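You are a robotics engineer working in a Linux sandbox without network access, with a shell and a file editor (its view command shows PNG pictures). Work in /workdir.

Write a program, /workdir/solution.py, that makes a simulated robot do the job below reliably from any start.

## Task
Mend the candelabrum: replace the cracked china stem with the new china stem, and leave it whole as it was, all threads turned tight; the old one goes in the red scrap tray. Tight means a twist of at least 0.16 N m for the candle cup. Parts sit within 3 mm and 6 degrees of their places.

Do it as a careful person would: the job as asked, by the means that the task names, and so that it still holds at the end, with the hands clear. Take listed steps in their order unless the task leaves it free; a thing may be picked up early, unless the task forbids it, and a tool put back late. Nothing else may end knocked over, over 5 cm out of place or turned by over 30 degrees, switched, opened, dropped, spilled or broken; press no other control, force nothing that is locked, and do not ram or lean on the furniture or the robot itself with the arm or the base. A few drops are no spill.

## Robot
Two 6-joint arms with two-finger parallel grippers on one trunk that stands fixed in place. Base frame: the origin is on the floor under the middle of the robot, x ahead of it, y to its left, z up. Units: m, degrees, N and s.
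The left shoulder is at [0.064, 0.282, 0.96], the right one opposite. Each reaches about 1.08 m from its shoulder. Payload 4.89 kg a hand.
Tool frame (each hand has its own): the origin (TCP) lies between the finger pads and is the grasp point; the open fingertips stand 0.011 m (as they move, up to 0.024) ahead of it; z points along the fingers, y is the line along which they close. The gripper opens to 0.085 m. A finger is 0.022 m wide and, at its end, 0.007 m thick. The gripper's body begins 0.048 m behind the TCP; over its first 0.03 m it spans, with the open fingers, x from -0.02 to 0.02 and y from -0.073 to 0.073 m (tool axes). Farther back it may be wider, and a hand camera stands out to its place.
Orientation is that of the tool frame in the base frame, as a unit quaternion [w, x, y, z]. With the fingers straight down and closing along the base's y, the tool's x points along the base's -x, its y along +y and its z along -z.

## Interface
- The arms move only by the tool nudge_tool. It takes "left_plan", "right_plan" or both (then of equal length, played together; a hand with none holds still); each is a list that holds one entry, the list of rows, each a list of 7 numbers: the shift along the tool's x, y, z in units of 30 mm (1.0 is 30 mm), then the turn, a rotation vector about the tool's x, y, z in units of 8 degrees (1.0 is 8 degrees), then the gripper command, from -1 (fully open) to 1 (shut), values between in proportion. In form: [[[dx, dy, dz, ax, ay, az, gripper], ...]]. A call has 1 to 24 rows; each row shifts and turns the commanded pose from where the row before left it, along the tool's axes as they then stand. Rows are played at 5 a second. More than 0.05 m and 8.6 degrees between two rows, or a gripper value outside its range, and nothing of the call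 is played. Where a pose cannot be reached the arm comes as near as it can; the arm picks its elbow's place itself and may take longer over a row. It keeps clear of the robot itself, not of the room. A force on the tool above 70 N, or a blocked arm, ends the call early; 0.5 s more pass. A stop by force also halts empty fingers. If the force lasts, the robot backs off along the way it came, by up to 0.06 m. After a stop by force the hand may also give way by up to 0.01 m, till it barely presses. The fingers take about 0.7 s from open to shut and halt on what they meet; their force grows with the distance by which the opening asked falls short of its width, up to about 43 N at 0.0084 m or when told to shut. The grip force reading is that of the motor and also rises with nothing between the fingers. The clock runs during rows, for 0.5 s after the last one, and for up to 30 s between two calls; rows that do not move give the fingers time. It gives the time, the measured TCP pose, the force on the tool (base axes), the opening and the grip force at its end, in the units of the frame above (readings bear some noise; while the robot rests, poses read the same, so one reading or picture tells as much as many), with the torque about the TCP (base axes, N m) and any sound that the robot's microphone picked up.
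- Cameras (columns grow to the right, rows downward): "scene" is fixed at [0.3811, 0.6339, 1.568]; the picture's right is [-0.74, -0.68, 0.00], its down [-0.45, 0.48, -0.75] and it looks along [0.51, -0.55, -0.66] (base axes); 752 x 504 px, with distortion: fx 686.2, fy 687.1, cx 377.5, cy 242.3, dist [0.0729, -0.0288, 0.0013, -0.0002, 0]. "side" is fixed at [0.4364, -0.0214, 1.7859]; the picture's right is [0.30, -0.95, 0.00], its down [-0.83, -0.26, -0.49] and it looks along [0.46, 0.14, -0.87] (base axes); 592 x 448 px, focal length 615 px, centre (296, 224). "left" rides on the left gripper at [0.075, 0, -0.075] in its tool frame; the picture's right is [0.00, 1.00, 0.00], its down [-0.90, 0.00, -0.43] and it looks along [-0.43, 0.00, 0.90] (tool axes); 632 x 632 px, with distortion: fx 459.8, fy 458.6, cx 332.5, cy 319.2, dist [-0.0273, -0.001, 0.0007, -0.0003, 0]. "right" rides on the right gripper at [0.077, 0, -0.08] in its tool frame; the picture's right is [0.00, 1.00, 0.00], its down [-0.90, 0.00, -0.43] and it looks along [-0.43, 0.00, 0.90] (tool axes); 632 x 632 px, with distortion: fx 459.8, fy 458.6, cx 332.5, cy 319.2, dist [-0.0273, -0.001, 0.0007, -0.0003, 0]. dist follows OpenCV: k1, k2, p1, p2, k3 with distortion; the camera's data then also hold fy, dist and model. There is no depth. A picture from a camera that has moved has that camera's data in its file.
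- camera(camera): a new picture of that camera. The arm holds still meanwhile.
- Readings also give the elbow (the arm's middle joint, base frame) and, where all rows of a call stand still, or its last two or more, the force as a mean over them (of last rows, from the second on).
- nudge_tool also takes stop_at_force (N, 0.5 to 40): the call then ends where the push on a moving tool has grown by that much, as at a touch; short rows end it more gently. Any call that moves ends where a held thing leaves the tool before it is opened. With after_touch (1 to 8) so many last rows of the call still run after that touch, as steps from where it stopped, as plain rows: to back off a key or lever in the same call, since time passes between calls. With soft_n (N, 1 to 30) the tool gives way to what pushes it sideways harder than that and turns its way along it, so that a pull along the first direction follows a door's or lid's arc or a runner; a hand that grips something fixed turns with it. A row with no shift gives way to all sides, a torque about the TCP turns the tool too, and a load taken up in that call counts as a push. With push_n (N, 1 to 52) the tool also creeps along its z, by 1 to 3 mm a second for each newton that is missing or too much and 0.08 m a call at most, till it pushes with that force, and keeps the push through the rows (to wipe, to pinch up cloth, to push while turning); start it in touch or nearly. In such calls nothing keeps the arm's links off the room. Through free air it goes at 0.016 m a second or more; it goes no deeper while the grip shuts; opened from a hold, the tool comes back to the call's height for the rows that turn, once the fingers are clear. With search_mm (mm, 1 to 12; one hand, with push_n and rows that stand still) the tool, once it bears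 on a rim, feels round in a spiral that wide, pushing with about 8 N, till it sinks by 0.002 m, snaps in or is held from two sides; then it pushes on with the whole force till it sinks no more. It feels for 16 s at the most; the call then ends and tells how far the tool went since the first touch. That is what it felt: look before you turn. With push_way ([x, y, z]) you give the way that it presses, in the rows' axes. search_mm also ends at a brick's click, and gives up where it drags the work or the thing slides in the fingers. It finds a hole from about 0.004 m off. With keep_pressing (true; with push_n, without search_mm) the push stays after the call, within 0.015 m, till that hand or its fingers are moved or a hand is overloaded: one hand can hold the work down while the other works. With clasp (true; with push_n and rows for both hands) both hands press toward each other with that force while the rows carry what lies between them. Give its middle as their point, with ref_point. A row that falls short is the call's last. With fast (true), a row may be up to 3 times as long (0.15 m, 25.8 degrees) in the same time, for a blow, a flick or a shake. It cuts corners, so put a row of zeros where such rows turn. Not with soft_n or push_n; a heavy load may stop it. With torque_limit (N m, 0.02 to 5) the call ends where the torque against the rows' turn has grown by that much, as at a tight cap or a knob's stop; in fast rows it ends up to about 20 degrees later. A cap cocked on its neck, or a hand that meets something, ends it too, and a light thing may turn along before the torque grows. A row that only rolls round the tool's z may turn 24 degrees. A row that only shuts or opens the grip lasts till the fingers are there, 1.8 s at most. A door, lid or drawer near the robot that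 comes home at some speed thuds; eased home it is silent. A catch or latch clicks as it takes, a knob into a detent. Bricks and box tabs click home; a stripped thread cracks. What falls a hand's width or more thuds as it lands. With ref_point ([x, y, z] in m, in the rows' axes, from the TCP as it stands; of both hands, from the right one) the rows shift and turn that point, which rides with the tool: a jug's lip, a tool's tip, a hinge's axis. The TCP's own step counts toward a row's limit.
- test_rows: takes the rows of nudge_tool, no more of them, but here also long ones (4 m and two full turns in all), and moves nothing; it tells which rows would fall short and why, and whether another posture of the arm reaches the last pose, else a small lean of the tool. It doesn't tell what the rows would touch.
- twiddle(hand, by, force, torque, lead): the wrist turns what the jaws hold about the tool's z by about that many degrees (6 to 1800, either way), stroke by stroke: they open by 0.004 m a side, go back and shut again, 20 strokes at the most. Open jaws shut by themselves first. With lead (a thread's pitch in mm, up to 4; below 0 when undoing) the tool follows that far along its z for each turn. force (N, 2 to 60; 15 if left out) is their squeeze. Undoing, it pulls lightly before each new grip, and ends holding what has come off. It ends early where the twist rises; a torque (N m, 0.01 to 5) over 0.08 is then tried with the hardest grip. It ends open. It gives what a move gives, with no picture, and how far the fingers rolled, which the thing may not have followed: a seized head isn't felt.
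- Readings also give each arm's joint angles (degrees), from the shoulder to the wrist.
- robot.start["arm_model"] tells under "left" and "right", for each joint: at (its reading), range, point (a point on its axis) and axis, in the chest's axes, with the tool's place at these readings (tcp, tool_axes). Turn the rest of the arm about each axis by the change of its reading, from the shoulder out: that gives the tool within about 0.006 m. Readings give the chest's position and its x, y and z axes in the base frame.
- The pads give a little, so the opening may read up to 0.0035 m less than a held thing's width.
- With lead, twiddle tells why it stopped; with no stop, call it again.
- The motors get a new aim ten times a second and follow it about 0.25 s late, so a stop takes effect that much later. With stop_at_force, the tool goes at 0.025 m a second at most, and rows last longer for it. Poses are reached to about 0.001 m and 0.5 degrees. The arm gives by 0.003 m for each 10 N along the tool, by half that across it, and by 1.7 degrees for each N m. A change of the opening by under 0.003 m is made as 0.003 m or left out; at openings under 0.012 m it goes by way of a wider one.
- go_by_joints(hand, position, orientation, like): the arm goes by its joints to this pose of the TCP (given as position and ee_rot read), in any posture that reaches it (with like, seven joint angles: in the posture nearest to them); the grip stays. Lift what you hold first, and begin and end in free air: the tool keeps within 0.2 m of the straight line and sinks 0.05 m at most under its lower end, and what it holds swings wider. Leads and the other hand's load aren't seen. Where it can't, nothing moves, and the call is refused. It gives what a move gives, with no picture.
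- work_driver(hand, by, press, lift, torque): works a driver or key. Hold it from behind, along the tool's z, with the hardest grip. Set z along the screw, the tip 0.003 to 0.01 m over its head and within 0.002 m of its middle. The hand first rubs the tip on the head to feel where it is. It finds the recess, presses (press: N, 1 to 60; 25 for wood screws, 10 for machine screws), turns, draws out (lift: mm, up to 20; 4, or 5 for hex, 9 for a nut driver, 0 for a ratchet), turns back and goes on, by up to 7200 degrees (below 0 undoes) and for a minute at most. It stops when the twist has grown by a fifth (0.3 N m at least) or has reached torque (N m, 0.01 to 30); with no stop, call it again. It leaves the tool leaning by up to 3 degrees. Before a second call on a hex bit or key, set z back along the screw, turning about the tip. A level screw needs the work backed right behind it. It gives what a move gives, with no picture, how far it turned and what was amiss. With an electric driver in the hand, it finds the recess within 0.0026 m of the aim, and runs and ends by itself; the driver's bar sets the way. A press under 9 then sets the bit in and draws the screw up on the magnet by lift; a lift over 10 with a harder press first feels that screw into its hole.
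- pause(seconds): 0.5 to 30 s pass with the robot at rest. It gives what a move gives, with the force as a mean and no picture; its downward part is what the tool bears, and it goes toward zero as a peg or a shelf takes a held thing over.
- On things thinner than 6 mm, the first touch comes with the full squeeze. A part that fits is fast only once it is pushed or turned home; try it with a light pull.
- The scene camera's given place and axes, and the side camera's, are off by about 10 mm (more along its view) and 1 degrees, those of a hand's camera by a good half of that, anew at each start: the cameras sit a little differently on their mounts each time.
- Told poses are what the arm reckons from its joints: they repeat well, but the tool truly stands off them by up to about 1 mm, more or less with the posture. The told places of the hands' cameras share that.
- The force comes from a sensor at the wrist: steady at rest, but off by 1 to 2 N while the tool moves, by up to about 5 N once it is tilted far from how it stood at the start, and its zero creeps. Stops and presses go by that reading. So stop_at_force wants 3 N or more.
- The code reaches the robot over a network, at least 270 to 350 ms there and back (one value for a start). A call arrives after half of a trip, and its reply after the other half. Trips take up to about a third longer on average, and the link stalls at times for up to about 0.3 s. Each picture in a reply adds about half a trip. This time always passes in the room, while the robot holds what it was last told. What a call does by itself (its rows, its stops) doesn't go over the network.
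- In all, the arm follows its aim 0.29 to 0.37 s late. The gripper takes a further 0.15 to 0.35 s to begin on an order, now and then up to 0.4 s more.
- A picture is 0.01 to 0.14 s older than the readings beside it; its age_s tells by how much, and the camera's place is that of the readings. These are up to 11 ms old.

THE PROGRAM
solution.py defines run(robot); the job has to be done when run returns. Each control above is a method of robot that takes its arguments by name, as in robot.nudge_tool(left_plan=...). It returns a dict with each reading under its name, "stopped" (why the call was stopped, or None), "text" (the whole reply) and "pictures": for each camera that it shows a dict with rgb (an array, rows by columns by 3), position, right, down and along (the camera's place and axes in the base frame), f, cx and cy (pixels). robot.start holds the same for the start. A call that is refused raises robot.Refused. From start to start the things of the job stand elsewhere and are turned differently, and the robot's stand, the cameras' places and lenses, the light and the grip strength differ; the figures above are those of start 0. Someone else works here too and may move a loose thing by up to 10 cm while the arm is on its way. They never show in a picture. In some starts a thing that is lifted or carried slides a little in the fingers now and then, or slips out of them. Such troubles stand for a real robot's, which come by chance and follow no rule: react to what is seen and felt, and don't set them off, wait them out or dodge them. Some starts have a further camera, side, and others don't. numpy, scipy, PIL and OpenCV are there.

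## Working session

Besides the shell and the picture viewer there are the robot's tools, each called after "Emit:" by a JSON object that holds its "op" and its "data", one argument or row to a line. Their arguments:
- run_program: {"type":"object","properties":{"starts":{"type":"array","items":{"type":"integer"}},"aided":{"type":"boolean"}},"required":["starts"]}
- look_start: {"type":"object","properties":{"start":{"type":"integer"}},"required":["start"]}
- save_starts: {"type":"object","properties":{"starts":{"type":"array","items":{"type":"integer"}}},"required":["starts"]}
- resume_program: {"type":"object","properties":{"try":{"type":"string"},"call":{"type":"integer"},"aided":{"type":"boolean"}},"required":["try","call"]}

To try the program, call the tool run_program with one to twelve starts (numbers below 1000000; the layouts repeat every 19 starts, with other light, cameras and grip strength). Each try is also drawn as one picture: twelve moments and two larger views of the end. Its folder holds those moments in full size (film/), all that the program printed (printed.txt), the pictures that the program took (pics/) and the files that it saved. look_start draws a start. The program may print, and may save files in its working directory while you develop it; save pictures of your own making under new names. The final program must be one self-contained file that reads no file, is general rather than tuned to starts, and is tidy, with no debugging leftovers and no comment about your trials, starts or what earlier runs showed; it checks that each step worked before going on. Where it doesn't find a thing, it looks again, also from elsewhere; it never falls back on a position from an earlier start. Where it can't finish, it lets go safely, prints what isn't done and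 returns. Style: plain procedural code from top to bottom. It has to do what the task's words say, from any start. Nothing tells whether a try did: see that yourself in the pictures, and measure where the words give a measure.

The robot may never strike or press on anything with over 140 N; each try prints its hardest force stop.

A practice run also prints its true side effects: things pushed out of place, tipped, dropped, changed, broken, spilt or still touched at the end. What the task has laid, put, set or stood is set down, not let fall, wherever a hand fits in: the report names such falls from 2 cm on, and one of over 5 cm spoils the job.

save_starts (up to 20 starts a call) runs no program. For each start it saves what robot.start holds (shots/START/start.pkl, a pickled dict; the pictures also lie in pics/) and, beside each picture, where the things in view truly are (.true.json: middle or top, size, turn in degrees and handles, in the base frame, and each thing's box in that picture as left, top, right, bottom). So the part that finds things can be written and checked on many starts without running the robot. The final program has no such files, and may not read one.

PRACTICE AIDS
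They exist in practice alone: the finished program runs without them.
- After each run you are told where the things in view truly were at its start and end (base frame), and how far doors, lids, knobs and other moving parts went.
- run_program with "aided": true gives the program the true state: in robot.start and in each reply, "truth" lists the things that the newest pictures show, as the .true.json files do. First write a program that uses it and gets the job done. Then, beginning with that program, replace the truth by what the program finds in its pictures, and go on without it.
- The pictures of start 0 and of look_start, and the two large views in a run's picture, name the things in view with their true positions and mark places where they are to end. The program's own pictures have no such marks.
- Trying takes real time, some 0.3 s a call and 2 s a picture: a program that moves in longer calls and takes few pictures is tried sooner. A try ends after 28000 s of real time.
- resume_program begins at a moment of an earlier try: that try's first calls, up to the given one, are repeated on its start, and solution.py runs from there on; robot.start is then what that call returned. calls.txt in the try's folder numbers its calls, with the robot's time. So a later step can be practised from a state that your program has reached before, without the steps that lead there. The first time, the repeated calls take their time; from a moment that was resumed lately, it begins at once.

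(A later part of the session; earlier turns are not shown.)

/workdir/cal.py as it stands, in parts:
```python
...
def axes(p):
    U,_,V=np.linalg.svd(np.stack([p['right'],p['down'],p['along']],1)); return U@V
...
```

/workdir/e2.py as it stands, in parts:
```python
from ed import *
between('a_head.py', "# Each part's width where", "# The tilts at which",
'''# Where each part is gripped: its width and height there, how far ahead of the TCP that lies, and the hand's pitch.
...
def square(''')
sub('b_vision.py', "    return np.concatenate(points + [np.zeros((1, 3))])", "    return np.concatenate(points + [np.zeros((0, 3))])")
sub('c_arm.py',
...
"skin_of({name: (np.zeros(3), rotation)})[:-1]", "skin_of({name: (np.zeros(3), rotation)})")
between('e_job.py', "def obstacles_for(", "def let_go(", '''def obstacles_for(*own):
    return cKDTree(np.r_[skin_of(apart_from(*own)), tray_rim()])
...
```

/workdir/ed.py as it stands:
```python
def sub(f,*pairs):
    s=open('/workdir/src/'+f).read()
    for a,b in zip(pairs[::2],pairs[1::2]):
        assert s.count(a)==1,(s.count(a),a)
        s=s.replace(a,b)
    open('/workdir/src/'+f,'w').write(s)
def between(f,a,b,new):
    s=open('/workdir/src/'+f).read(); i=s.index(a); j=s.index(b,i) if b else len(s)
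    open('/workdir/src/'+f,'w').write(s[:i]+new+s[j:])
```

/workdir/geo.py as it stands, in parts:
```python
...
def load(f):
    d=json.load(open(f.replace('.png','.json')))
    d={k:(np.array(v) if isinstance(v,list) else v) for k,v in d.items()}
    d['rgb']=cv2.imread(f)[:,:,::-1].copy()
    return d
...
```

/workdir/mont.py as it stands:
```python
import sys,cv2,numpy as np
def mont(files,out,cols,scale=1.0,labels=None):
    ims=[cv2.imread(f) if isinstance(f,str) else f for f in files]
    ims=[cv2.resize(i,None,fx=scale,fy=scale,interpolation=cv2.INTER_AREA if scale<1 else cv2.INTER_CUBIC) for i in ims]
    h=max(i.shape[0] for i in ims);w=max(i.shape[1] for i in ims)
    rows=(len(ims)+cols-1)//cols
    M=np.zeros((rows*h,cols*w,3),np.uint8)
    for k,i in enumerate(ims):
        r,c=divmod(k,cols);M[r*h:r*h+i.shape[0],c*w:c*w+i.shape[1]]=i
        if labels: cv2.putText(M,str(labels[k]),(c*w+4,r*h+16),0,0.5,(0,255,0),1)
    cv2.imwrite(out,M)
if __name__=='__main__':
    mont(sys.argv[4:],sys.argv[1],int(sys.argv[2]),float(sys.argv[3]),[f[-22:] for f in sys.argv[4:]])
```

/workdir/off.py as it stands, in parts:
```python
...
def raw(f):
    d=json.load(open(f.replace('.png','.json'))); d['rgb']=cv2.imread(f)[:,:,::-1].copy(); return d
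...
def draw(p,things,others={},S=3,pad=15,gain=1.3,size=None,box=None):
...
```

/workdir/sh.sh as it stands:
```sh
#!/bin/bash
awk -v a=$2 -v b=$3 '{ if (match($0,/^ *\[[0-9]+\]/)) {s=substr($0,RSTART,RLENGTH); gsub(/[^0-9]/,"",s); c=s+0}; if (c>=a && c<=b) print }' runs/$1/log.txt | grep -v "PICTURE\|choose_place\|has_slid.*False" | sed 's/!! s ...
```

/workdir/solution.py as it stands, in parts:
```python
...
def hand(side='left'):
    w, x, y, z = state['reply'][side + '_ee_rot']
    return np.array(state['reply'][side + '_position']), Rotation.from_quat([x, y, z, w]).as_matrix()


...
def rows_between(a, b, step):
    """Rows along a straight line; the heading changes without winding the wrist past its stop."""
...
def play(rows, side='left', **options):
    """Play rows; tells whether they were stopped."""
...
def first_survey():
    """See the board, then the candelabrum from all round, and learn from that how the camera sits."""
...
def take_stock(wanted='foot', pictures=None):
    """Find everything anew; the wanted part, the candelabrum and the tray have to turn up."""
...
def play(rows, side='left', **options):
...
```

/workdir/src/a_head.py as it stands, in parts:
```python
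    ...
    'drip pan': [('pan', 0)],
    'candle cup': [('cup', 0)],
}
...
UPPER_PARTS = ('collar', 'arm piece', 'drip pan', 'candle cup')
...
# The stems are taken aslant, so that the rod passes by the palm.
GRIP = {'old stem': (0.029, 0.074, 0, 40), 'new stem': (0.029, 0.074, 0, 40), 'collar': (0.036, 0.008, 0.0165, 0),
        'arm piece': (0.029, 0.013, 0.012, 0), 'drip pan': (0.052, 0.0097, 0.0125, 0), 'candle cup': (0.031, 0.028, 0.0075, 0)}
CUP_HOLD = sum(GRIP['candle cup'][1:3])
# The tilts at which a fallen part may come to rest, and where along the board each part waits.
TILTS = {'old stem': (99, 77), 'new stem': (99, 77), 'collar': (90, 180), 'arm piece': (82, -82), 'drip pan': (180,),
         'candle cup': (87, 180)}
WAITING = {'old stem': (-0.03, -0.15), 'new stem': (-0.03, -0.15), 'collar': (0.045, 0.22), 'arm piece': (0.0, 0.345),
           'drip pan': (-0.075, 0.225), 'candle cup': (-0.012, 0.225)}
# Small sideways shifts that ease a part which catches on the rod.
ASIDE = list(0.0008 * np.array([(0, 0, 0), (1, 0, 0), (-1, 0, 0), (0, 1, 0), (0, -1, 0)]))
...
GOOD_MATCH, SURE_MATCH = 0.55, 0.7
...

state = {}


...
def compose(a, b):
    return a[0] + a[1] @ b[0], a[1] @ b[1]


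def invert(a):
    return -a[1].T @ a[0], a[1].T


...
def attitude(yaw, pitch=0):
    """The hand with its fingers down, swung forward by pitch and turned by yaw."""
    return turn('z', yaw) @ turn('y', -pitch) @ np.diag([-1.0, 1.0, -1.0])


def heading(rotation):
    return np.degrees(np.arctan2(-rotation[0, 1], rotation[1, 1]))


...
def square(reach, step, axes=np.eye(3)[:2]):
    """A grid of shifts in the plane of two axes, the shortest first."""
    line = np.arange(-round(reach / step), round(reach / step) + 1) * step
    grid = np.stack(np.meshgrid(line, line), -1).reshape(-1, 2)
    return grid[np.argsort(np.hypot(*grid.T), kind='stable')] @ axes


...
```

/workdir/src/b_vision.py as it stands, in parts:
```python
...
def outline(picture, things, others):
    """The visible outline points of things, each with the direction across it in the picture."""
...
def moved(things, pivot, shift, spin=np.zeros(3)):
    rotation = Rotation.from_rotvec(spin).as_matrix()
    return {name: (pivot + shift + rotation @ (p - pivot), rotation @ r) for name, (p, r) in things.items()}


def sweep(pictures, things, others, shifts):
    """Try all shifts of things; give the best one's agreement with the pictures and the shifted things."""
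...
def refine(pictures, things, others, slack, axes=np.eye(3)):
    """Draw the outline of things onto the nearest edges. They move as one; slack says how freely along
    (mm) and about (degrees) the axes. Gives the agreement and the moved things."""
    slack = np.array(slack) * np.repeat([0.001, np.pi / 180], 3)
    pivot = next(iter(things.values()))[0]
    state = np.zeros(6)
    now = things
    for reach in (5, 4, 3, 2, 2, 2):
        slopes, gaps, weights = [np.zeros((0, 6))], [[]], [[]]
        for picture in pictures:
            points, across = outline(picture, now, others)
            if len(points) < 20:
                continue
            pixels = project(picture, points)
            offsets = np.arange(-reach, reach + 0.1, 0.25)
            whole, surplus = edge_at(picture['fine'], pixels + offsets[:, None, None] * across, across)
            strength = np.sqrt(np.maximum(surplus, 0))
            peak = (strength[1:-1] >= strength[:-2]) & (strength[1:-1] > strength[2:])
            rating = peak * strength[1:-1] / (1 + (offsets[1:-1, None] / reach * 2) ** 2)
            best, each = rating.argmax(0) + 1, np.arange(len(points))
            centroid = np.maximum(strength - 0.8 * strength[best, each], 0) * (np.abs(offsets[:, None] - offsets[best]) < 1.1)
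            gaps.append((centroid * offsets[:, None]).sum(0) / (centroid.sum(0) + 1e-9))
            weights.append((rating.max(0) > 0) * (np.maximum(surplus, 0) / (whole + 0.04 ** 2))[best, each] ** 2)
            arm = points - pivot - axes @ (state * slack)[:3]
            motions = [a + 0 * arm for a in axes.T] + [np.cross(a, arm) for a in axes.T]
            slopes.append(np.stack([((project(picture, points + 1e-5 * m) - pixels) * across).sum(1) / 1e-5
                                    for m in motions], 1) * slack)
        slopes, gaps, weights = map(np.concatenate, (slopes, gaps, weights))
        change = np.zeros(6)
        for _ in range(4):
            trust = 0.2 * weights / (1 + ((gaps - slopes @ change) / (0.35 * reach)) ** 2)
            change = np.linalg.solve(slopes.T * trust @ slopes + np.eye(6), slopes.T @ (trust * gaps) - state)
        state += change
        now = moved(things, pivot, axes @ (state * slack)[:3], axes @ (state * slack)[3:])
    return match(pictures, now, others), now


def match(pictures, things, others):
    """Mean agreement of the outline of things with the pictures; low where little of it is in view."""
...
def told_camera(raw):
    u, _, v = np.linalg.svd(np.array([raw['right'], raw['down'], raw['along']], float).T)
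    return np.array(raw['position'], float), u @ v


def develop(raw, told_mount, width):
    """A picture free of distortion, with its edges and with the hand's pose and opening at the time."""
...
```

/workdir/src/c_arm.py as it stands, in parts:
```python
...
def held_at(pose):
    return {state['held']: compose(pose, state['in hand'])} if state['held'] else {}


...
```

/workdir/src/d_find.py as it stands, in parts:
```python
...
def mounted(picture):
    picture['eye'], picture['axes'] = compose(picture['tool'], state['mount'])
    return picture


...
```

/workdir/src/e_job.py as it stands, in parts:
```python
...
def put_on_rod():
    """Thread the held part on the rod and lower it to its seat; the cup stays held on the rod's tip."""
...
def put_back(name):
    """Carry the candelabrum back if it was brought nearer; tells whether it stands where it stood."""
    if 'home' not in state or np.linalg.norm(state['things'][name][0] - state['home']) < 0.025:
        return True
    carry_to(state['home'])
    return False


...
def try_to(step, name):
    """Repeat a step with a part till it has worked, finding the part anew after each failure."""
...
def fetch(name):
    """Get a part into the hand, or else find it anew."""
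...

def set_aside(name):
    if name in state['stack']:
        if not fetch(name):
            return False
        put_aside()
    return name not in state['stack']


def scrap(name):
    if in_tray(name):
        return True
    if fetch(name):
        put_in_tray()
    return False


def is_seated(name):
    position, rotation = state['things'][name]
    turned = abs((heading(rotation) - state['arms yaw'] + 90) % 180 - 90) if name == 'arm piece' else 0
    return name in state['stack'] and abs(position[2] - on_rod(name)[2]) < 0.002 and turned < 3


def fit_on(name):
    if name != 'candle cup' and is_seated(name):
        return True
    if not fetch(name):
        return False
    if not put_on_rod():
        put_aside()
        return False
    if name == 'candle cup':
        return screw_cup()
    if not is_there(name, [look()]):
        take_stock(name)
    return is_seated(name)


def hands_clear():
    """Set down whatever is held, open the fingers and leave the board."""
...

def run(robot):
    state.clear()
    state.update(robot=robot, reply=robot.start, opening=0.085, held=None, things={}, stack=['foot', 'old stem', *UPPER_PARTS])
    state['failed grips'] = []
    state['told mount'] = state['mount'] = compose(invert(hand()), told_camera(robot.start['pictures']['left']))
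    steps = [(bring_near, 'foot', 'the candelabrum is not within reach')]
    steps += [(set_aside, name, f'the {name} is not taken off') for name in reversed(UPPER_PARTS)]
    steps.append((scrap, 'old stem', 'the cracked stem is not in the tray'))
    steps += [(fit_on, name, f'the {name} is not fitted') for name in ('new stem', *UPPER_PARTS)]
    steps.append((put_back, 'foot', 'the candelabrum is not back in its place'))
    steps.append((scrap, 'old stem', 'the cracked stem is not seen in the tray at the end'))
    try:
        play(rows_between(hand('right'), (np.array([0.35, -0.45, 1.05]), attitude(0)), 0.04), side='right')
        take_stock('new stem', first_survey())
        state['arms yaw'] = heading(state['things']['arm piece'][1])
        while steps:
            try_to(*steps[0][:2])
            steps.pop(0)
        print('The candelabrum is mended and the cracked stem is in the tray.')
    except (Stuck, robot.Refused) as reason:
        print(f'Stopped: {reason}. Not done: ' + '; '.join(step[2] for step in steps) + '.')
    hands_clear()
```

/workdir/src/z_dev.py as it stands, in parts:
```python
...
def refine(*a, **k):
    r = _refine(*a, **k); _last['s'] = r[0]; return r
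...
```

```bash
cd /workdir; python3 an.py runs/020_* | grep -v "take_stock\|find_on_rod.*False\|heard\|low < hold\|in_tray" | sed 's/  */ /g; s/set_aside/aside/; s/candle cup/cup/g' | cut -c1-150
```

```text
== runs/020_start57
 93 aside cup: DROP cup from [941. 377.9 929.1] yaw -90.0 tilt 0.2
 105 aside cup: < find_loose cup 0.7 = True [946.2 360.5 781.5] yaw 21.0 tilt 87.4 [ 0.8 0.4 -0.5] yaw 20.0 tilt 85 0.79 cpu 13
 203 fit_on new stem: DROP new stem from [844.1 109.9 791.5] yaw -0.1 tilt 0.3
 215 fit_on new stem: < find_loose new stem 0.55 = True [844.9 110.2 769.3] yaw -0.0 tilt 0.0 [-0.1 1.2 0.3] yaw -82.0 tilt 0 0.88 cpu 17
 248 fit_on collar: DROP collar from [849.9 345.4 952.5] yaw 0.0 tilt 0.0
 260 fit_on collar: < find_loose collar 0.7 = True [979. 263.2 768.6] yaw -0.0 tilt 0.0 [ 0. 0.2 -0.4] yaw -67.0 tilt 0 0.78 cpu 8
 271 fit_on collar: < well_held = False
 271 fit_on collar: < put_on_rod = False
 272 fit_on collar: DROP collar from [979.8 263.7 866. ] yaw -0.1 tilt 0.1
 284 fit_on collar: < find_loose collar 0.7 = True [981.6 264.6 768.4] yaw -0.0 tilt 0.0 [ 0.6 0.6 -0.6] yaw -82.0 tilt 0 0.77 cpu 8
 290 fit_on collar: < hold collar = False
 292 fit_on collar: < take = False
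 301 fit_on collar: < refit [collar] 0.012 = False 0.16 [981.8 264.5 768.6] yaw -0.0 tilt 0.0 [43.8 67.5 -0.4] yaw -79.0 tilt 0
 301 fit_on collar: < find_loose collar 0.7 = True [938.4 197.8 768.6] yaw -0.0 tilt 0.0 [ 0.4 0.8 -0.4] yaw -79.0 tilt 0 0.88 cpu 8
 367 fit_on cup: < well_held = False
 367 fit_on cup: < put_on_rod = False
 385 fit_on cup: < find_loose cup 0.7 = False cpu 82
 396 fit_on cup: < find_loose cup 0.7 = True [800.5 237. 781.9] yaw 88.8 tilt 86.5 [1. 0.5 0.2] yaw 94.0 tilt 85 0.73 cpu 8
 405 fit_on cup: < well_held = False
 405 fit_on cup: < put_on_rod = False
 406 fit_on cup: [406] t1008.1 23r [835. 241.2 937.3] y-8.3 p21.7 F[0.3, 1.0, 0.4] Mz0.03 w0.0304 !! left hand out of reach, approached as far as the 
 406 fit_on cup: DROP cup from [804.8 245.6 921.7] yaw 84.5 tilt 85.6
 418 fit_on cup: < find_loose cup 0.7 = False cpu 87
 429 fit_on cup: < find_loose cup 0.7 = True [827.9 262. 782.5] yaw -157.8 tilt 86.1 [0.7 0.9 0.9] yaw 116.0 tilt 85 0.71 cpu 9
 440 fit_on cup: DROP cup from [827.5 260.8 804.4] yaw -155.5 tilt 87.5
 452 fit_on cup: < find_loose cup 0.7 = False cpu 84
 463 fit_on cup: < find_loose cup 0.7 = False cpu 104
 474 fit_on cup: < find_loose cup 0.55 = False cpu 109
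 twist [-0.05]
== runs/020_start58
 97 aside drip pan: DROP drip pan from [728.9 373.2 977.2] yaw -13.6 tilt 0.3
 111 aside drip pan: < find_loose drip pan 0.7 = True [716. 412.2 768.7] yaw -0.0 tilt 0.0 [ 1. 0.2 -0.3] yaw -145.0 tilt 0 0.86
 122 aside arm piece: slide [-0.3, -0.7, 24.5, 179.9] -> [-0.2, -0.7, 27.6, 179.9] sc 0.78
 209 fit_on collar: slide [0.5, -0.7, 24.6, 179.8] -> [0.5, -0.7, 26.4, 179.8] sc 0.84
 229 fit_on arm piece: slide [0.0, -0.7, 24.8, 179.9] -> [0.1, -0.7, 30.4, 179.9] sc 0.78
 248 fit_on drip pan: < well_held = False
 248 fit_on drip pan: < put_on_rod = False
 twist [0.36, 0.44, 0.46]
== runs/020_start60
 169 fit_on new stem: < refit [new stem] 0.012 = False 0.10 [672.2 -18.8 769.4] yaw -0.0 tilt 0.0 [-51.8 -25.8 0.4] yaw 64.0 tilt 0
 169 fit_on new stem: < take = False
 180 fit_on new stem: < refit [new stem] 0.012 = False 0.06 [672.2 -18.8 769.4] yaw -0.0 tilt 0.0 [-51.8 -25.8 0.4] yaw 64.0 tilt 0
 180 fit_on new stem: < find_loose new stem 0.55 = True [723. 6.5 769.2] yaw -0.0 tilt 0.0 [-1. -0.5 0.2] yaw 64.0 tilt 0 0.85 cpu 14
 236 fit_on arm piece: low < refit [F,collar] 0.006 = True 0.52 [709.6 175.3 769.3] yaw 0.1 tilt 0.0 [ 0.6 -0.7 0.3] yaw -65.0 ti
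 274 fit_on cup: DROP cup from [711. 306.7 975.9] yaw -71.1 tilt 0.4
 288 fit_on cup: < find_loose cup 0.7 = True [604.2 438.8 781.5] yaw 36.8 tilt 86.4 [ 0. -0.4 -0.1] yaw -157.0 tilt 85 0.81 cpu 
 299 fit_on cup: < well_held = False
 299 fit_on cup: < put_on_rod = False
 321 fit_on cup: < find_loose cup 0.7 = True [726. 408.3 781.1] yaw -117.3 tilt 85.7 [-1. 0.2 -0.3] yaw 19.0 tilt 85 0.82 cpu 
 333 fit_on cup: < well_held = False
 333 fit_on cup: < put_on_rod = False
 twist [0.33, 0.37, 0.39]
== runs/020_start62
 80 aside cup: slide [-0.9, 0.5, 36.0, 179.8] -> [5.1, -0.1, 30.7, 179.8] sc 0.62
 83 aside cup: < lower [714.1 328.2 799.7] yaw -0.0 tilt 179.8 = 0.0044
 84 aside cup: slide [5.1, -0.1, 30.7, 179.8] -> [-1.5, -1.5, 34.6, 176.0] sc 0.81
 twist [0.28, 0.37, 0.38]
== runs/020_start63
 132 aside arm piece: DROP arm piece from [809.2 397.3 967.8] yaw -7.3 tilt 0.1
 144 aside arm piece: < find_loose arm piece 0.55 = True [815.6 435.7 769.5] yaw -1.8 tilt 1.8 [-0.4 -0.4 -0.5] yaw -2.0 tilt 2 0.78 cpu 32
 155 aside collar: DROP collar from [762.5 136.1 902.4] yaw -0.1 tilt 0.1
 167 aside collar: < find_on_rod collar = True [763.4 136.1 882.5] yaw 0.0 tilt 0.0 [-0.6 -0.9 -0.5] yaw -49.0 tilt 0 0.74
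 177 aside collar: DROP collar from [762.6 135.7 917.2] yaw -0.1 tilt 0.1
 189 aside collar: < find_on_rod collar = True [763.3 135.7 882.4] yaw 0.0 tilt 0.0 [-0.7 -0.3 -0.6] yaw -52.0 tilt 0 0.74
 198 aside collar: [198] t486.5 24r [763.6 136.4 928.1] y0.0 p0.4 F[1.5, 0.8, -0.5] Mz0.04 w0.0076 !! stopped in row 8 (left hand): the held thing lef
 209 aside collar: < find_on_rod collar = True [763.8 136.3 882.5] yaw -0.0 tilt 0.0 [-0.2 -0.7 -0.5] yaw -54.0 tilt 0 0.74
 twist [0.35, 0.36, 0.44]
== runs/020_start65
 twist [0.31, 0.39, 0.44]
== runs/020_start67
 twist []
== runs/020_start69
 96 aside cup: slide [-0.0, 1.1, 35.8, 179.8] -> [-0.1, 1.1, 34.1, 179.8] sc 0.81
 154 aside collar: DROP collar from [799.8 255.7 969.7] yaw -7.7 tilt 0.0
 166 aside collar: < find_loose collar 0.7 = True [980.6 656.6 763.8] yaw 0.8 tilt 17.1 [ 1.3 1.9 -1.6] yaw -134.0 tilt 20 0.81 cpu 78
 224 fit_on collar: DROP collar from [979.1 655.3 780.5] yaw 0.6 tilt 19.2
 236 fit_on collar: < find_loose collar 0.7 = True [971.6 654. 760.8] yaw -0.0 tilt 0.0 [-1.4 0. 0.8] yaw -139.0 tilt 0 0.86 cpu 82
 245 fit_on collar: < well_held = False
 245 fit_on collar: < put_on_rod = False
 twist [0.32, 0.37, 0.37]
== runs/020_start71
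 218 fit_on collar: DROP collar from [922.6 345.9 799.1] yaw -44.4 tilt 0.1
 230 fit_on collar: < find_loose collar 0.7 = True [922.7 345.5 768.9] yaw -0.0 tilt 0.0 [-0.3 0.5 -0.1] yaw -106.0 tilt 0 0.89 cpu 7
 283 fit_on drip pan: DROP drip pan from [803.7 262.3 977.9] yaw -60.5 tilt 0.2
 295 fit_on drip pan: < find_loose drip pan 0.7 = True [928.7 234.2 768.4] yaw -0.0 tilt 0.0 [ 0.7 0.2 -0.6] yaw 112.0 tilt 0 0.89
 325 fit_on cup: slide [0.2, -0.3, 34.9, 179.8] -> [-1.6, -0.2, 47.2, 179.5] sc 0.68
 325 fit_on cup: < well_held = False
 325 fit_on cup: < put_on_rod = False
 326 fit_on cup: DROP cup from [846. 412.9 975.3] yaw -135.0 tilt 0.4
 338 fit_on cup: < find_loose cup 0.7 = True [905.6 210.6 782.3] yaw -167.3 tilt 86.0 [-0.3 1.4 0.8] yaw 14.0 tilt 85 0.79 cpu 9
 350 fit_on cup: < well_held = False
 350 fit_on cup: < put_on_rod = False
 369 fit_on cup: < find_loose cup 0.7 = False cpu 84
 380 fit_on cup: < find_loose cup 0.7 = True [857.2 390.9 781.6] yaw -150.5 tilt 86.2 [-1.3 0.6 0. ] yaw 30.0 tilt 85 0.75 cpu 
 392 fit_on cup: < well_held = False
 392 fit_on cup: < put_on_rod = False
 400 fit_on cup: slide [12.3, -0.4, 33.6, 140.6] -> [10.7, -0.3, 35.0, 140.6] sc 0.85
 412 fit_on cup: < well_held = False
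 412 fit_on cup: < put_on_rod = False
 twist [0.33, 0.36, 0.39]
== runs/020_start75
 132 aside arm piece: slide [0.4, 0.4, 24.8, 179.6] -> [0.3, 0.5, 30.5, 179.6] sc 0.84
 223 fit_on collar: < lower [807. 283.7 908. ] yaw 0.0 tilt 179.6 = 0.0045
 224 fit_on collar: slide [0.0, 0.4, 25.1, 179.6] -> [0.0, 0.4, 29.4, 179.6] sc 0.53
 227 fit_on collar: < lower [807.8 283.8 912.3] yaw 0.0 tilt 179.6 = 0.0033
 228 fit_on collar: low < see_held pic = True 0.51 [ 0. 0.4 29.4] yaw -0.0 tilt 179.6 [-1.1 0. 0.1] 
 twist [0.33, 0.39, 0.44]
```

```bash
cd /workdir && ./sh.sh 020_start57 285 322 120 | grep -v "well_held\|refit \[[cdao]\|map_board\|find_tray\|choose_grip" | sed 's/Mz[-0-9.]* //' | grep -v "p8\.[0-9] \|p7\.[0-9] "; ./sh.sh 020_start57 404 407 330 | tail -4
```

```text
[285] 15r [971.6 281.5 856.7] y-59.5 p14.9 F[1.01, -0.73, -0.55] w0.0568 
[287] 3r [974. 278.2 838.3] y-59.4 p14.9 F[0.81, -0.54, -0.51] w0.0568 
[288] 11r [980.1 268.1 795.1] y-60.0 p15.4 F[1.06, -0.59, -0.32] w0.0568 
[289] 3r [979.4 267.8 794.9] y-59.4 p15.0 F[0.65, -0.5, -0.43] w0.0568 
[290] 1r [978.5 267.8 796.1] y-59.4 p15.0 F[-0.42, -0.93, 1.26] w0.0 
< hold collar = False 
[291] 1r [979.3 267.6 795.1] y-59.4 p14.9 F[0.43, -0.41, 0.57] w0.0564 
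[292] 6r [970.2 282.1 856.9] y-59.4 p14.9 F[0.78, -0.49, -0.77] w0.0564 
< take = False 
> take_stock collar
[293] 1r [970.2 282.1 857.3] y-59.4 p14.9 F[0.92, -0.48, -0.81] w0.0852 
< refit [stack]  0.03 = True 0.82 [819.7 375.8 769.1] yaw -0.1 tilt 0.0 e [1.7 0.8 0.1] yaw -121.0 tilt 0 
< find_on_rod collar  = False 
< find_loose collar  0.7 = True [938.4 197.8 768.6] yaw -0.0 tilt 0.0 e [ 0.4 0.8 -0.4] yaw -79.0 tilt 0 0.88 cpu 8
< take_stock = None 
< is_seated collar = False 
> take collar
[302] 11r [937.8 197. 857.5] y-0.0 p0.3 F[0.68, -0.23, 0.15] w0.0564 
[304] 3r [937.6 197.9 838. ] y-0.0 p0.3 F[0.47, -0.11, 0.63] w0.0564 
[305] 11r [938.8 197. 793.4] y-0.0 p0.3 F[0.45, -0.1, 0.59] w0.0564 
[306] 3r [938.3 197.7 793.6] y0.0 p0.5 F[0.25, -0.14, 0.59] w0.0564 
[307] 3r [938.4 197.9 792.7] y-0.0 p0.3 F[0.42, -0.3, 0.65] w0.0564 
[308] 3r [938.2 197.9 793.7] y-0.0 p0.3 F[0.54, -0.32, 0.24] w0.0564 
[309] 1r [938.2 197.7 793.8] y-0.0 p0.3 F[0.6, -0.32, 0.26] w0.0352 
< hold collar = True 0.85 [ 1. 0.7 24.2] yaw 0.0 tilt 179.6 
[311] 6r [938.3 197.7 823.4] y-0.0 p0.3 F[0.48, -0.32, -0.65] w0.0352 
seen 0.85 [ 1.2 0.7 23.9] yaw 0.0 tilt 179.7 e [ 0.1 -0. 0.4] yaw -78.0 tilt 0 
< take = True 
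> put_on_rod
[313] 16r [820.9 375.3 993. ] y-0.0 p0.3 F[0.4, -0.27, -0.32] w0.0352 
seen 0.78 [ 1.3 0.7 23.8] yaw 0.0 tilt 179.7 e [-0.2 0.6 0.1] yaw -78.0 tilt 0 
< refit [stack]  0.006 = True 0.85 [819.6 376. 769.1] yaw -0.1 tilt 0.0 e [1.6 1. 0.1] yaw -121.0 tilt 0 
[315] 3r [820.7 375.2 977. ] y-0.0 p0.3 F[0.55, -0.13, -0.18] w0.0352 
[316] 17r [820.8 375.2 964. ] y-0.0 p0.3 F[0.44, -0.16, 0.03] w0.0335 
> slide_home
[317] 15r [820.6 374.9 913. ] y-0.0 p0.3 F[0.13, 0.0, 0.2] w0.0335 
[318] 14r [820.6 375. 908.5] y-0.0 p0.3 F[0.4, -0.2, 1.3] w0.0335 STOP 10 
< lower [820.9 375.2 906.9] yaw -0.0 tilt 179.7 = 0.0016 
[319] 1r [820.6 375. 908.5] y-0.0 p0.3 F[0.28, -0.29, 0.75] w0.0564 
[320] 6r [820.4 375.2 973.3] y-0.0 p0.3 F[0.16, -0.36, -0.05] w0.0564 
< slide_home = True 
< put_on_rod = True 
< refit [stack]  0.012 = True 0.83 [819.5 376. 769.1] yaw -0.1 tilt 0.0 e [1.5 1. 0.1] yaw -121.0 tilt 0 
< is_seated collar = True 
< try_to = None 
> try_to fit_on arm piece
< is_seated arm piece = False 
> take arm piece
[322] 11r [833.8 496.7 859.5] y0.0 p2.1 F[0.57, -0.34, 0.42] w0.0497 
> put_aside
[406] 23r [835. 241.2 937.3] y-8.3 p21.7 F[0.3, 1.0, 0.4] Mz0.03 w0.0304 !! left hand out of reach, approached as far as the arm can: row 7 (row 7: joint 3 at its end (1 is at the shoulder); short by 0.011 m and 7.0 degrees)
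DROP candle cup from [804.8 245.6 921.7] yaw 84.5 tilt 85.6
[407] 4r [835. 241. 937.1] y-8.3 p21.7 F[0.18, 0.84, 0.99] Mz0.01 w0.0387 !! heard: thud
```

```bash
cd /workdir && cat > t18.py <<'E'
from off import *
ims=[]
for d,calls in (('runs/020_start62',(78,80,84)),):
    R=pickle.load(open(d+'/rec.pkl','rb')); fs=sorted(glob.glob(d+'/pics/*_left.png'))[1:]
    for k,r in enumerate(R):
        if r['call'] in calls or 74<r['call']<80:
            state.clear(); state.update(r['state']); p=mounted(develop(raw(fs[k]),state['told mount'],r['width']))
            if not state['held']: continue
            g=held_at(p['tool']); print(r['call'],match([p],g,{}),len(outline(p,g,{})[0]),refine([p],g,{},(2,0.5,2,0.3,0.3,1),p['tool'][1])[0],r['truth']['candle cup'],g['candle cup'][0])
            ims.append(draw(p,g,size=400,pad=40,gain=1))
mont(ims,'v/a.png',4)
E
python3 t18.py; ./sh.sh 020_start62 74 90 130
```

```text
77 0.8284746350831663 215 0.8271575719538298 {'name': 'candle cup', 'centre': [0.672, 0.122, 0.997], 'size': [0.032, 0.032, 0.043], 'yaw': -165.0, 'tilt': 1, 'foot_top_z': [0.976, 1.019]} [0.6712 0.1226 0.9758]
80 0.4983269141266697 213 0.5162398909499645 {'name': 'candle cup', 'centre': [0.708, 0.327, 0.827], 'size': [0.032, 0.032, 0.043], 'yaw': 59.0, 'tilt': 5, 'foot_top_z': [0.804, 0.85]} [0.7085 0.3284 0.804 ]
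84 0.6352613438559014 210 0.6389746402992491 {'name': 'candle cup', 'centre': [0.714, 0.327, 0.791], 'size': [0.032, 0.032, 0.043], 'yaw': 58.0, 'tilt': 4, 'foot_top_z': [0.768, 0.814]} [0.7088 0.3281 0.7736]
[74] 5r [671.9 121.8 982.4] y134.7 p0.3 F[0.23, -0.12, -1.74] Mz-0.02 w0.0308 
< hold candle cup = True 0.82 [-0.7 0.5 35.7] yaw 134.8 tilt 179.7 
[76] 10r [ 671.9 121.6 1011.5] y134.7 p0.3 F[0.2, -0.13, -1.18] Mz-0.02 w0.0308 
seen 0.83 [-0.9 0.5 36. ] yaw 134.8 tilt 179.8 e [-1. 0.8 -0. ] yaw -165.0 tilt 1 
< unscrew_cup = True 
> put_aside
[78] 24r [707.5 328.1 864.9] y0.2 p0.3 F[-0.9, 0.0, -1.5] Mz0.0 w0.0308 
[79] 3r [707.4 328.2 839.6] y0.2 p0.3 F[0.13, 0.25, -1.07] Mz0.01 w0.0308 
seen 0.62 [ 5.1 -0.1 30.7] yaw 134.8 tilt 179.8 e [-5.5 0.8 3.8] yaw 59.0 tilt 5 
> set_down [[0.709 0.328 0.769],0,0]
[81] 5r [714.3 327.9 819.8] y0.2 p0.3 F[-0.14, 0.09, -1.11] Mz-0.01 w0.0308 
[82] 6r [713.7 328. 806.1] y-0.3 p0.3 F[-0.48, 0.02, -1.14] Mz-0.01 w0.0308 
[83] 14r [713.7 328.2 804.1] y-0.2 p0.4 F[-0.5, -0.3, -0.5] Mz0.0 w0.0308 STOP 7 
< lower [714.1 328.2 799.7] yaw -0.0 tilt 179.8 = 0.0044 
seen 0.81 [-1.5 -1.5 34.6] yaw 134.8 tilt 176.0 e [0.3 0.5 0.1] yaw 58.0 tilt 4 
[85] 1r [713.6 328.2 804.1] y-0.3 p0.4 F[-0.7, -0.23, -0.69] Mz0.0 w0.0511 
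[86] 6r [714. 328.5 868.9] y-0.3 p0.4 F[-0.49, -0.74, -0.62] Mz-0.02 w0.0511 
< set_down = True 
< refit [candle cup]  0.012 = True 0.82 [714.5 326.1 769. ] yaw -135.0 tilt 0.0 e [-0.5 0.1 0.5] yaw 57.0 tilt 0 
< put_aside = None 
< try_to = None 
> try_to set_aside drip pan
> take drip pan
< choose_grip drip pan = [671.7 122. 945.1] yaw -74.8 tilt 180.0 
[88] 17r [ 672.5 122.8 1010.7] y-74.6 p0.1 F[-0.24, -0.06, -0.56] Mz-0.01 w0.0724 
< refit [stack]  0.012 = True 0.78 [672. 122. 768.9] yaw 0.5 tilt 0.0 e [-0. 0. -0.1] yaw -74.0 tilt 0 
< refit [drip pan]  0.001 = True 0.80 [671.9 122.1 922.9] yaw 0.5 tilt 0.0 e [-0.1 0.1 -0.1] yaw -74.0 tilt 0 
< choose_grip drip pan = [671.9 122.1 945.1] yaw -74.3 tilt 180.0 
[90] 4r [671.9 122. 990. ] y-74.2 p0.5 F[0.01, -0.38, -0.79] Mz-0.01 w0.0724 
```

View /workdir/v/a.png

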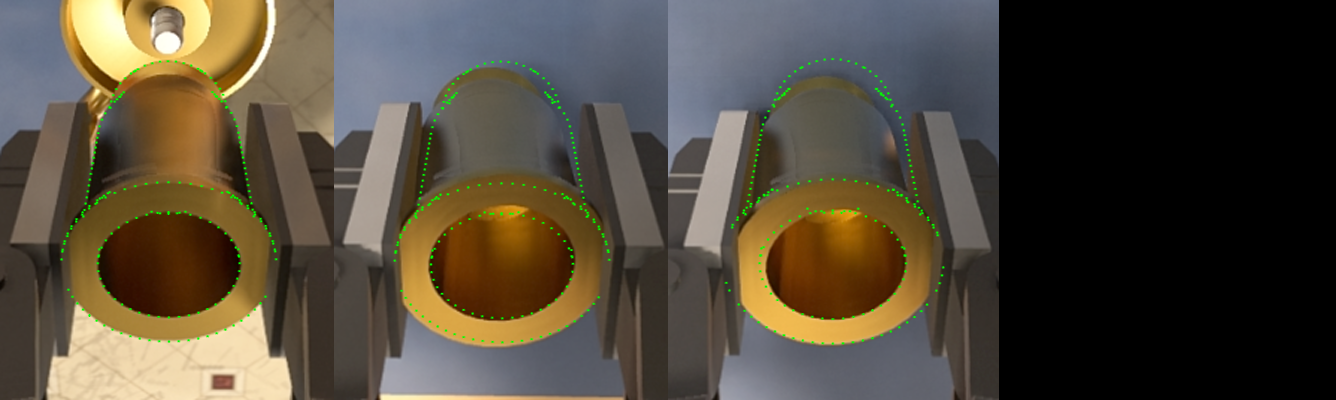

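```bash
cd /workdir && python3 - <<'E'
from ed import *
between('d_find.py',"    shifts = square(0.024, 0.0015, axes.T[[0, 2]])\n",None,'''    shifts = square(0.024, 0.0015, axes.T[[0, 2]])
    steady, free = (2, 0.5, 2, 0.3, 0.3, 1), (2, 1, 2, 3, 3, 1)
    swung = [moved(guess, tcp, np.zeros(3), np.radians(a) * axes[:, 1]) for a in range(-60, 61, 5)]
    swung = sorted((sweep([picture], s, {}, shifts) for s in swung), key=lambda t: -t[0])[:3]
    # One view tells little about a small swing, so a swing needs a greater lead than a slide.
    starts = [(guess, steady, 0), (sweep([picture], guess, {}, shifts)[1], steady, 0.03), (guess, free, 0.12)]
    fits = []
    for start, slack, lead in starts + [(s, free, 0.12) for _, s in swung]:
        score, fit = refine([picture], refine([picture], start, {}, slack, axes)[1], {}, slack, axes)
        fits.append((score - lead, fit))
    score, fit = max(fits, key=lambda t: t[0])
    if score < GOOD_MATCH - 0.1:
        return False
    state['in hand'] = compose(invert(picture['tool']), fit[state['held']])
    return True


''')
E
(timeout 575 python3 t14.py runs/020_* > /tmp/a.txt 2>&1 & timeout 575 python3 t14.py runs/019_start{39,43,50,49} runs/015_start{19,26,31,35,37} > /tmp/b.txt 2>&1; wait); cat /tmp/a.txt /tmp/b.txt | sed 's/  */ /g; s/_start/ /' | awk '{k=$1 $2 $4 $5; if (k!=l || $1 !~ /^0[12]/) print; l=k}'
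```

```text
020 57 405 candle cup True [-1.4 0.6 0.3] -4.5 85
020 60 297 candle cup True [-0.1 0.8 1.1] 3.3 85
candle cup 88 [-0.26 0.22 -0.02 0.04] [0.56 0.64 0.45 0.99]
drip pan 67 [ 0.29 0.12 -0.33 -0.03] [0.73 0.57 0.34 0.42]
arm piece 61 [-0.03 0.06 -0.3 0.13] [0.66 0.64 0.36 0.24]
collar 71 [ 0.65 0.21 -0.22 0.1 ] [0.61 0.55 0.33 0.16]
old stem 36 [ 0.49 0.17 -0.2 0.05] [0.74 0.61 0.55 0.44]
new stem 27 [ 0.78 0.23 -0.46 0.13] [0.62 0.66 0.41 0.37]
019 43 180 old stem True [ 2.9 1.6 -2.2] 0.0 0
019 49 337 candle cup True [-4.4 -0.2 3.6] 0.6 84
015 19 196 new stem True [ 1.4 0.3 -0.9] 2.3 0
015 31 294 new stem True [ 1.8 0.8 -0.6] 2.7 1
candle cup 77 [-0.54 0.15 0.14 -0.01] [0.96 0.61 0.72 0.53]
drip pan 67 [ 0.18 0.23 -0.33 -0.2 ] [0.37 0.56 0.36 0.42]
arm piece 63 [ 0.04 0.2 -0.27 0.12] [0.39 0.56 0.41 0.22]
collar 67 [ 0.71 0.25 -0.34 0.13] [0.47 0.57 0.39 0.18]
old stem 36 [ 0.66 0.2 -0.52 0.14] [0.64 0.57 0.54 0.31]
new stem 89 [ 1. 0.07 -0.61 0.27] [0.55 0.45 0.48 0.82]
```

```bash
cd /workdir && python3 - <<'E'
from ed import *
sub('e_job.py',"""    if name != 'candle cup' and is_seated(name):
        return True
    if not fetch(name):
        return False
    if not put_on_rod():""","""    if not fetch(name):
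        return False
    if not put_on_rod():""",
"""    \"\"\"Carry the candelabrum back if it was brought nearer; tells whether it stands where it stood.\"\"\"
    if 'home' not in state or np.linalg.norm""","""    \"\"\"Carry the candelabrum back to where it stood; tells whether it is there.\"\"\"
    if np.linalg.norm""")
between('e_job.py','def run(robot):',None,'''def run(robot):
    state.clear()
    state.update({'robot': robot, 'reply': robot.start, 'opening': 0.085, 'held': None, 'things': {},
                  'stack': ['foot', 'old stem', *UPPER_PARTS], 'failed grips': []})
    state['told mount'] = state['mount'] = compose(invert(hand()), told_camera(robot.start['pictures']['left']))
    steps = [(set_aside, name, f'taking off the {name}') for name in reversed(UPPER_PARTS)]
    steps.append((scrap, 'old stem', 'putting the cracked stem in the tray'))
    steps += [(fit_on, name, f'fitting the {name}') for name in ('new stem', *UPPER_PARTS)]
    steps.append((scrap, 'old stem', 'the last check of the tray'))
    try:
        play(rows_between(hand('right'), (np.array([0.35, -0.45, 1.05]), attitude(0)), 0.04), side='right')
        take_stock('new stem', first_survey())
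        state['arms yaw'] = heading(state['things']['arm piece'][1])
        try_to(bring_near, 'foot')
        if 'home' in state:
            steps.insert(-1, (put_back, 'foot', 'putting the candelabrum back where it stood'))
        while steps:
            try_to(*steps[0][:2])
            steps.pop(0)
        print('The candelabrum is mended and the cracked stem is in the tray.')
    except Exception as reason:
        # Whatever went wrong, the hand still has to let go safely.
        print(f'Stopped: {reason}. Not done: ' + ', '.join(step[2] for step in steps) + '.')
    hands_clear()
''')
sub('e_job.py','def set_aside(name):\n','def set_aside(name):\n    """Take a part off the rod and put it on the felt; tells whether it is off."""\n',
'def scrap(name):\n','def scrap(name):\n    """Tells whether a part is seen in the tray; if it is not, brings it there."""\n',
'def fit_on(name):\n','def fit_on(name):\n    """Put a part on the rod, the cup screwed tight; tells whether it is seen in its place."""\n')
sub('b_vision.py',"    state = np.zeros(6)\n","    motion = np.zeros(6)\n","axes @ (state * slack)[:3]\n            motions = ","axes @ (motion * slack)[:3]\n            ways = ","for m in motions], 1)","for m in ways], 1)",
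"(trust * gaps) - state)\n        state += change\n        now = moved(things, pivot, axes @ (state * slack)[:3], axes @ (state * slack)[3:])",
"(trust * gaps) - motion)\n        motion += change\n        now = moved(things, pivot, axes @ (motion * slack)[:3], axes @ (motion * slack)[3:])")
sub('a_head.py',"state = {}\n","# What is known in this run: the last reply, the camera's mount, the board, the tray, the poses of the 'things' at\n# rest, the 'stack' of those on the rod from the foot up, and the 'held' part with its pose 'in hand'.\nstate = {}\n")
E
./build.sh && python3 -m pyflakes solution.py 2>&1 | head; awk 'length>125' solution.py; python3 - <<'E'
import ast,re
s=open('/workdir/solution.py').read(); t=ast.parse(s)
names=[n.name for n in t.body if isinstance(n,ast.FunctionDef)]+[x.id for n in t.body if isinstance(n,ast.Assign) for tg in n.targets for x in ast.walk(tg) if isinstance(x,ast.Name)]
print([n for n in names if len(re.findall(r'\b'+n+r'\b',s))<2])
E
```

```text
1398 solution.py
python3.13: No module named pyflakes
        'arm piece': (0.029, 0.013, 0.012, 0), 'drip pan': (0.052, 0.0097, 0.0125, 0), 'candle cup': (0.031, 0.028, 0.0075, 0)}
            centroid = np.maximum(strength - 0.8 * strength[best, each], 0) * (np.abs(offsets[:, None] - offsets[best]) < 1.1)
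[]
```

```bash
cd /workdir && python3 - <<'E'
from ed import *
sub('a_head.py',"""GRIP = {'old stem': (0.029, 0.074, 0, 40), 'new stem': (0.029, 0.074, 0, 40), 'collar': (0.036, 0.008, 0.0165, 0),
        'arm piece': (0.029, 0.013, 0.012, 0), 'drip pan': (0.052, 0.0097, 0.0125, 0), 'candle cup': (0.031, 0.028, 0.0075, 0)}
""","""GRIP = {
    'old stem': (0.029, 0.074, 0, 40),
    'new stem': (0.029, 0.074, 0, 40),
    'collar': (0.036, 0.008, 0.0165, 0),
    'arm piece': (0.029, 0.013, 0.012, 0),
    'drip pan': (0.052, 0.0097, 0.0125, 0),
    'candle cup': (0.031, 0.028, 0.0075, 0),
}
""")
sub('b_vision.py',"""            centroid = np.maximum(strength - 0.8 * strength[best, each], 0) * (np.abs(offsets[:, None] - offsets[best]) < 1.1)
""","""            at_peak = np.abs(offsets[:, None] - offsets[best]) < 1.1
            centroid = np.maximum(strength - 0.8 * strength[best, each], 0) * at_peak
""")
E
./build.sh && rm -rf src_021 && cp -r src src_021 && grep -c "_HAZARD\|truth\|open(" solution.py; python3 t14.py runs/020_start65 | tail -3
```

```text
1405 solution.py
0
collar 7 [ 1.03 -0.61 -0.29  0.09] [0.57 0.37 0.27 0.05]
old stem 4 [ 0.72 -0.48 -0.35  0.26] [0.37 0.15 0.21 0.09]
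new stem 3 [ 0.69 -0.24 -0.52 -0.  ] [0.2  0.18 0.34 0.48]
```

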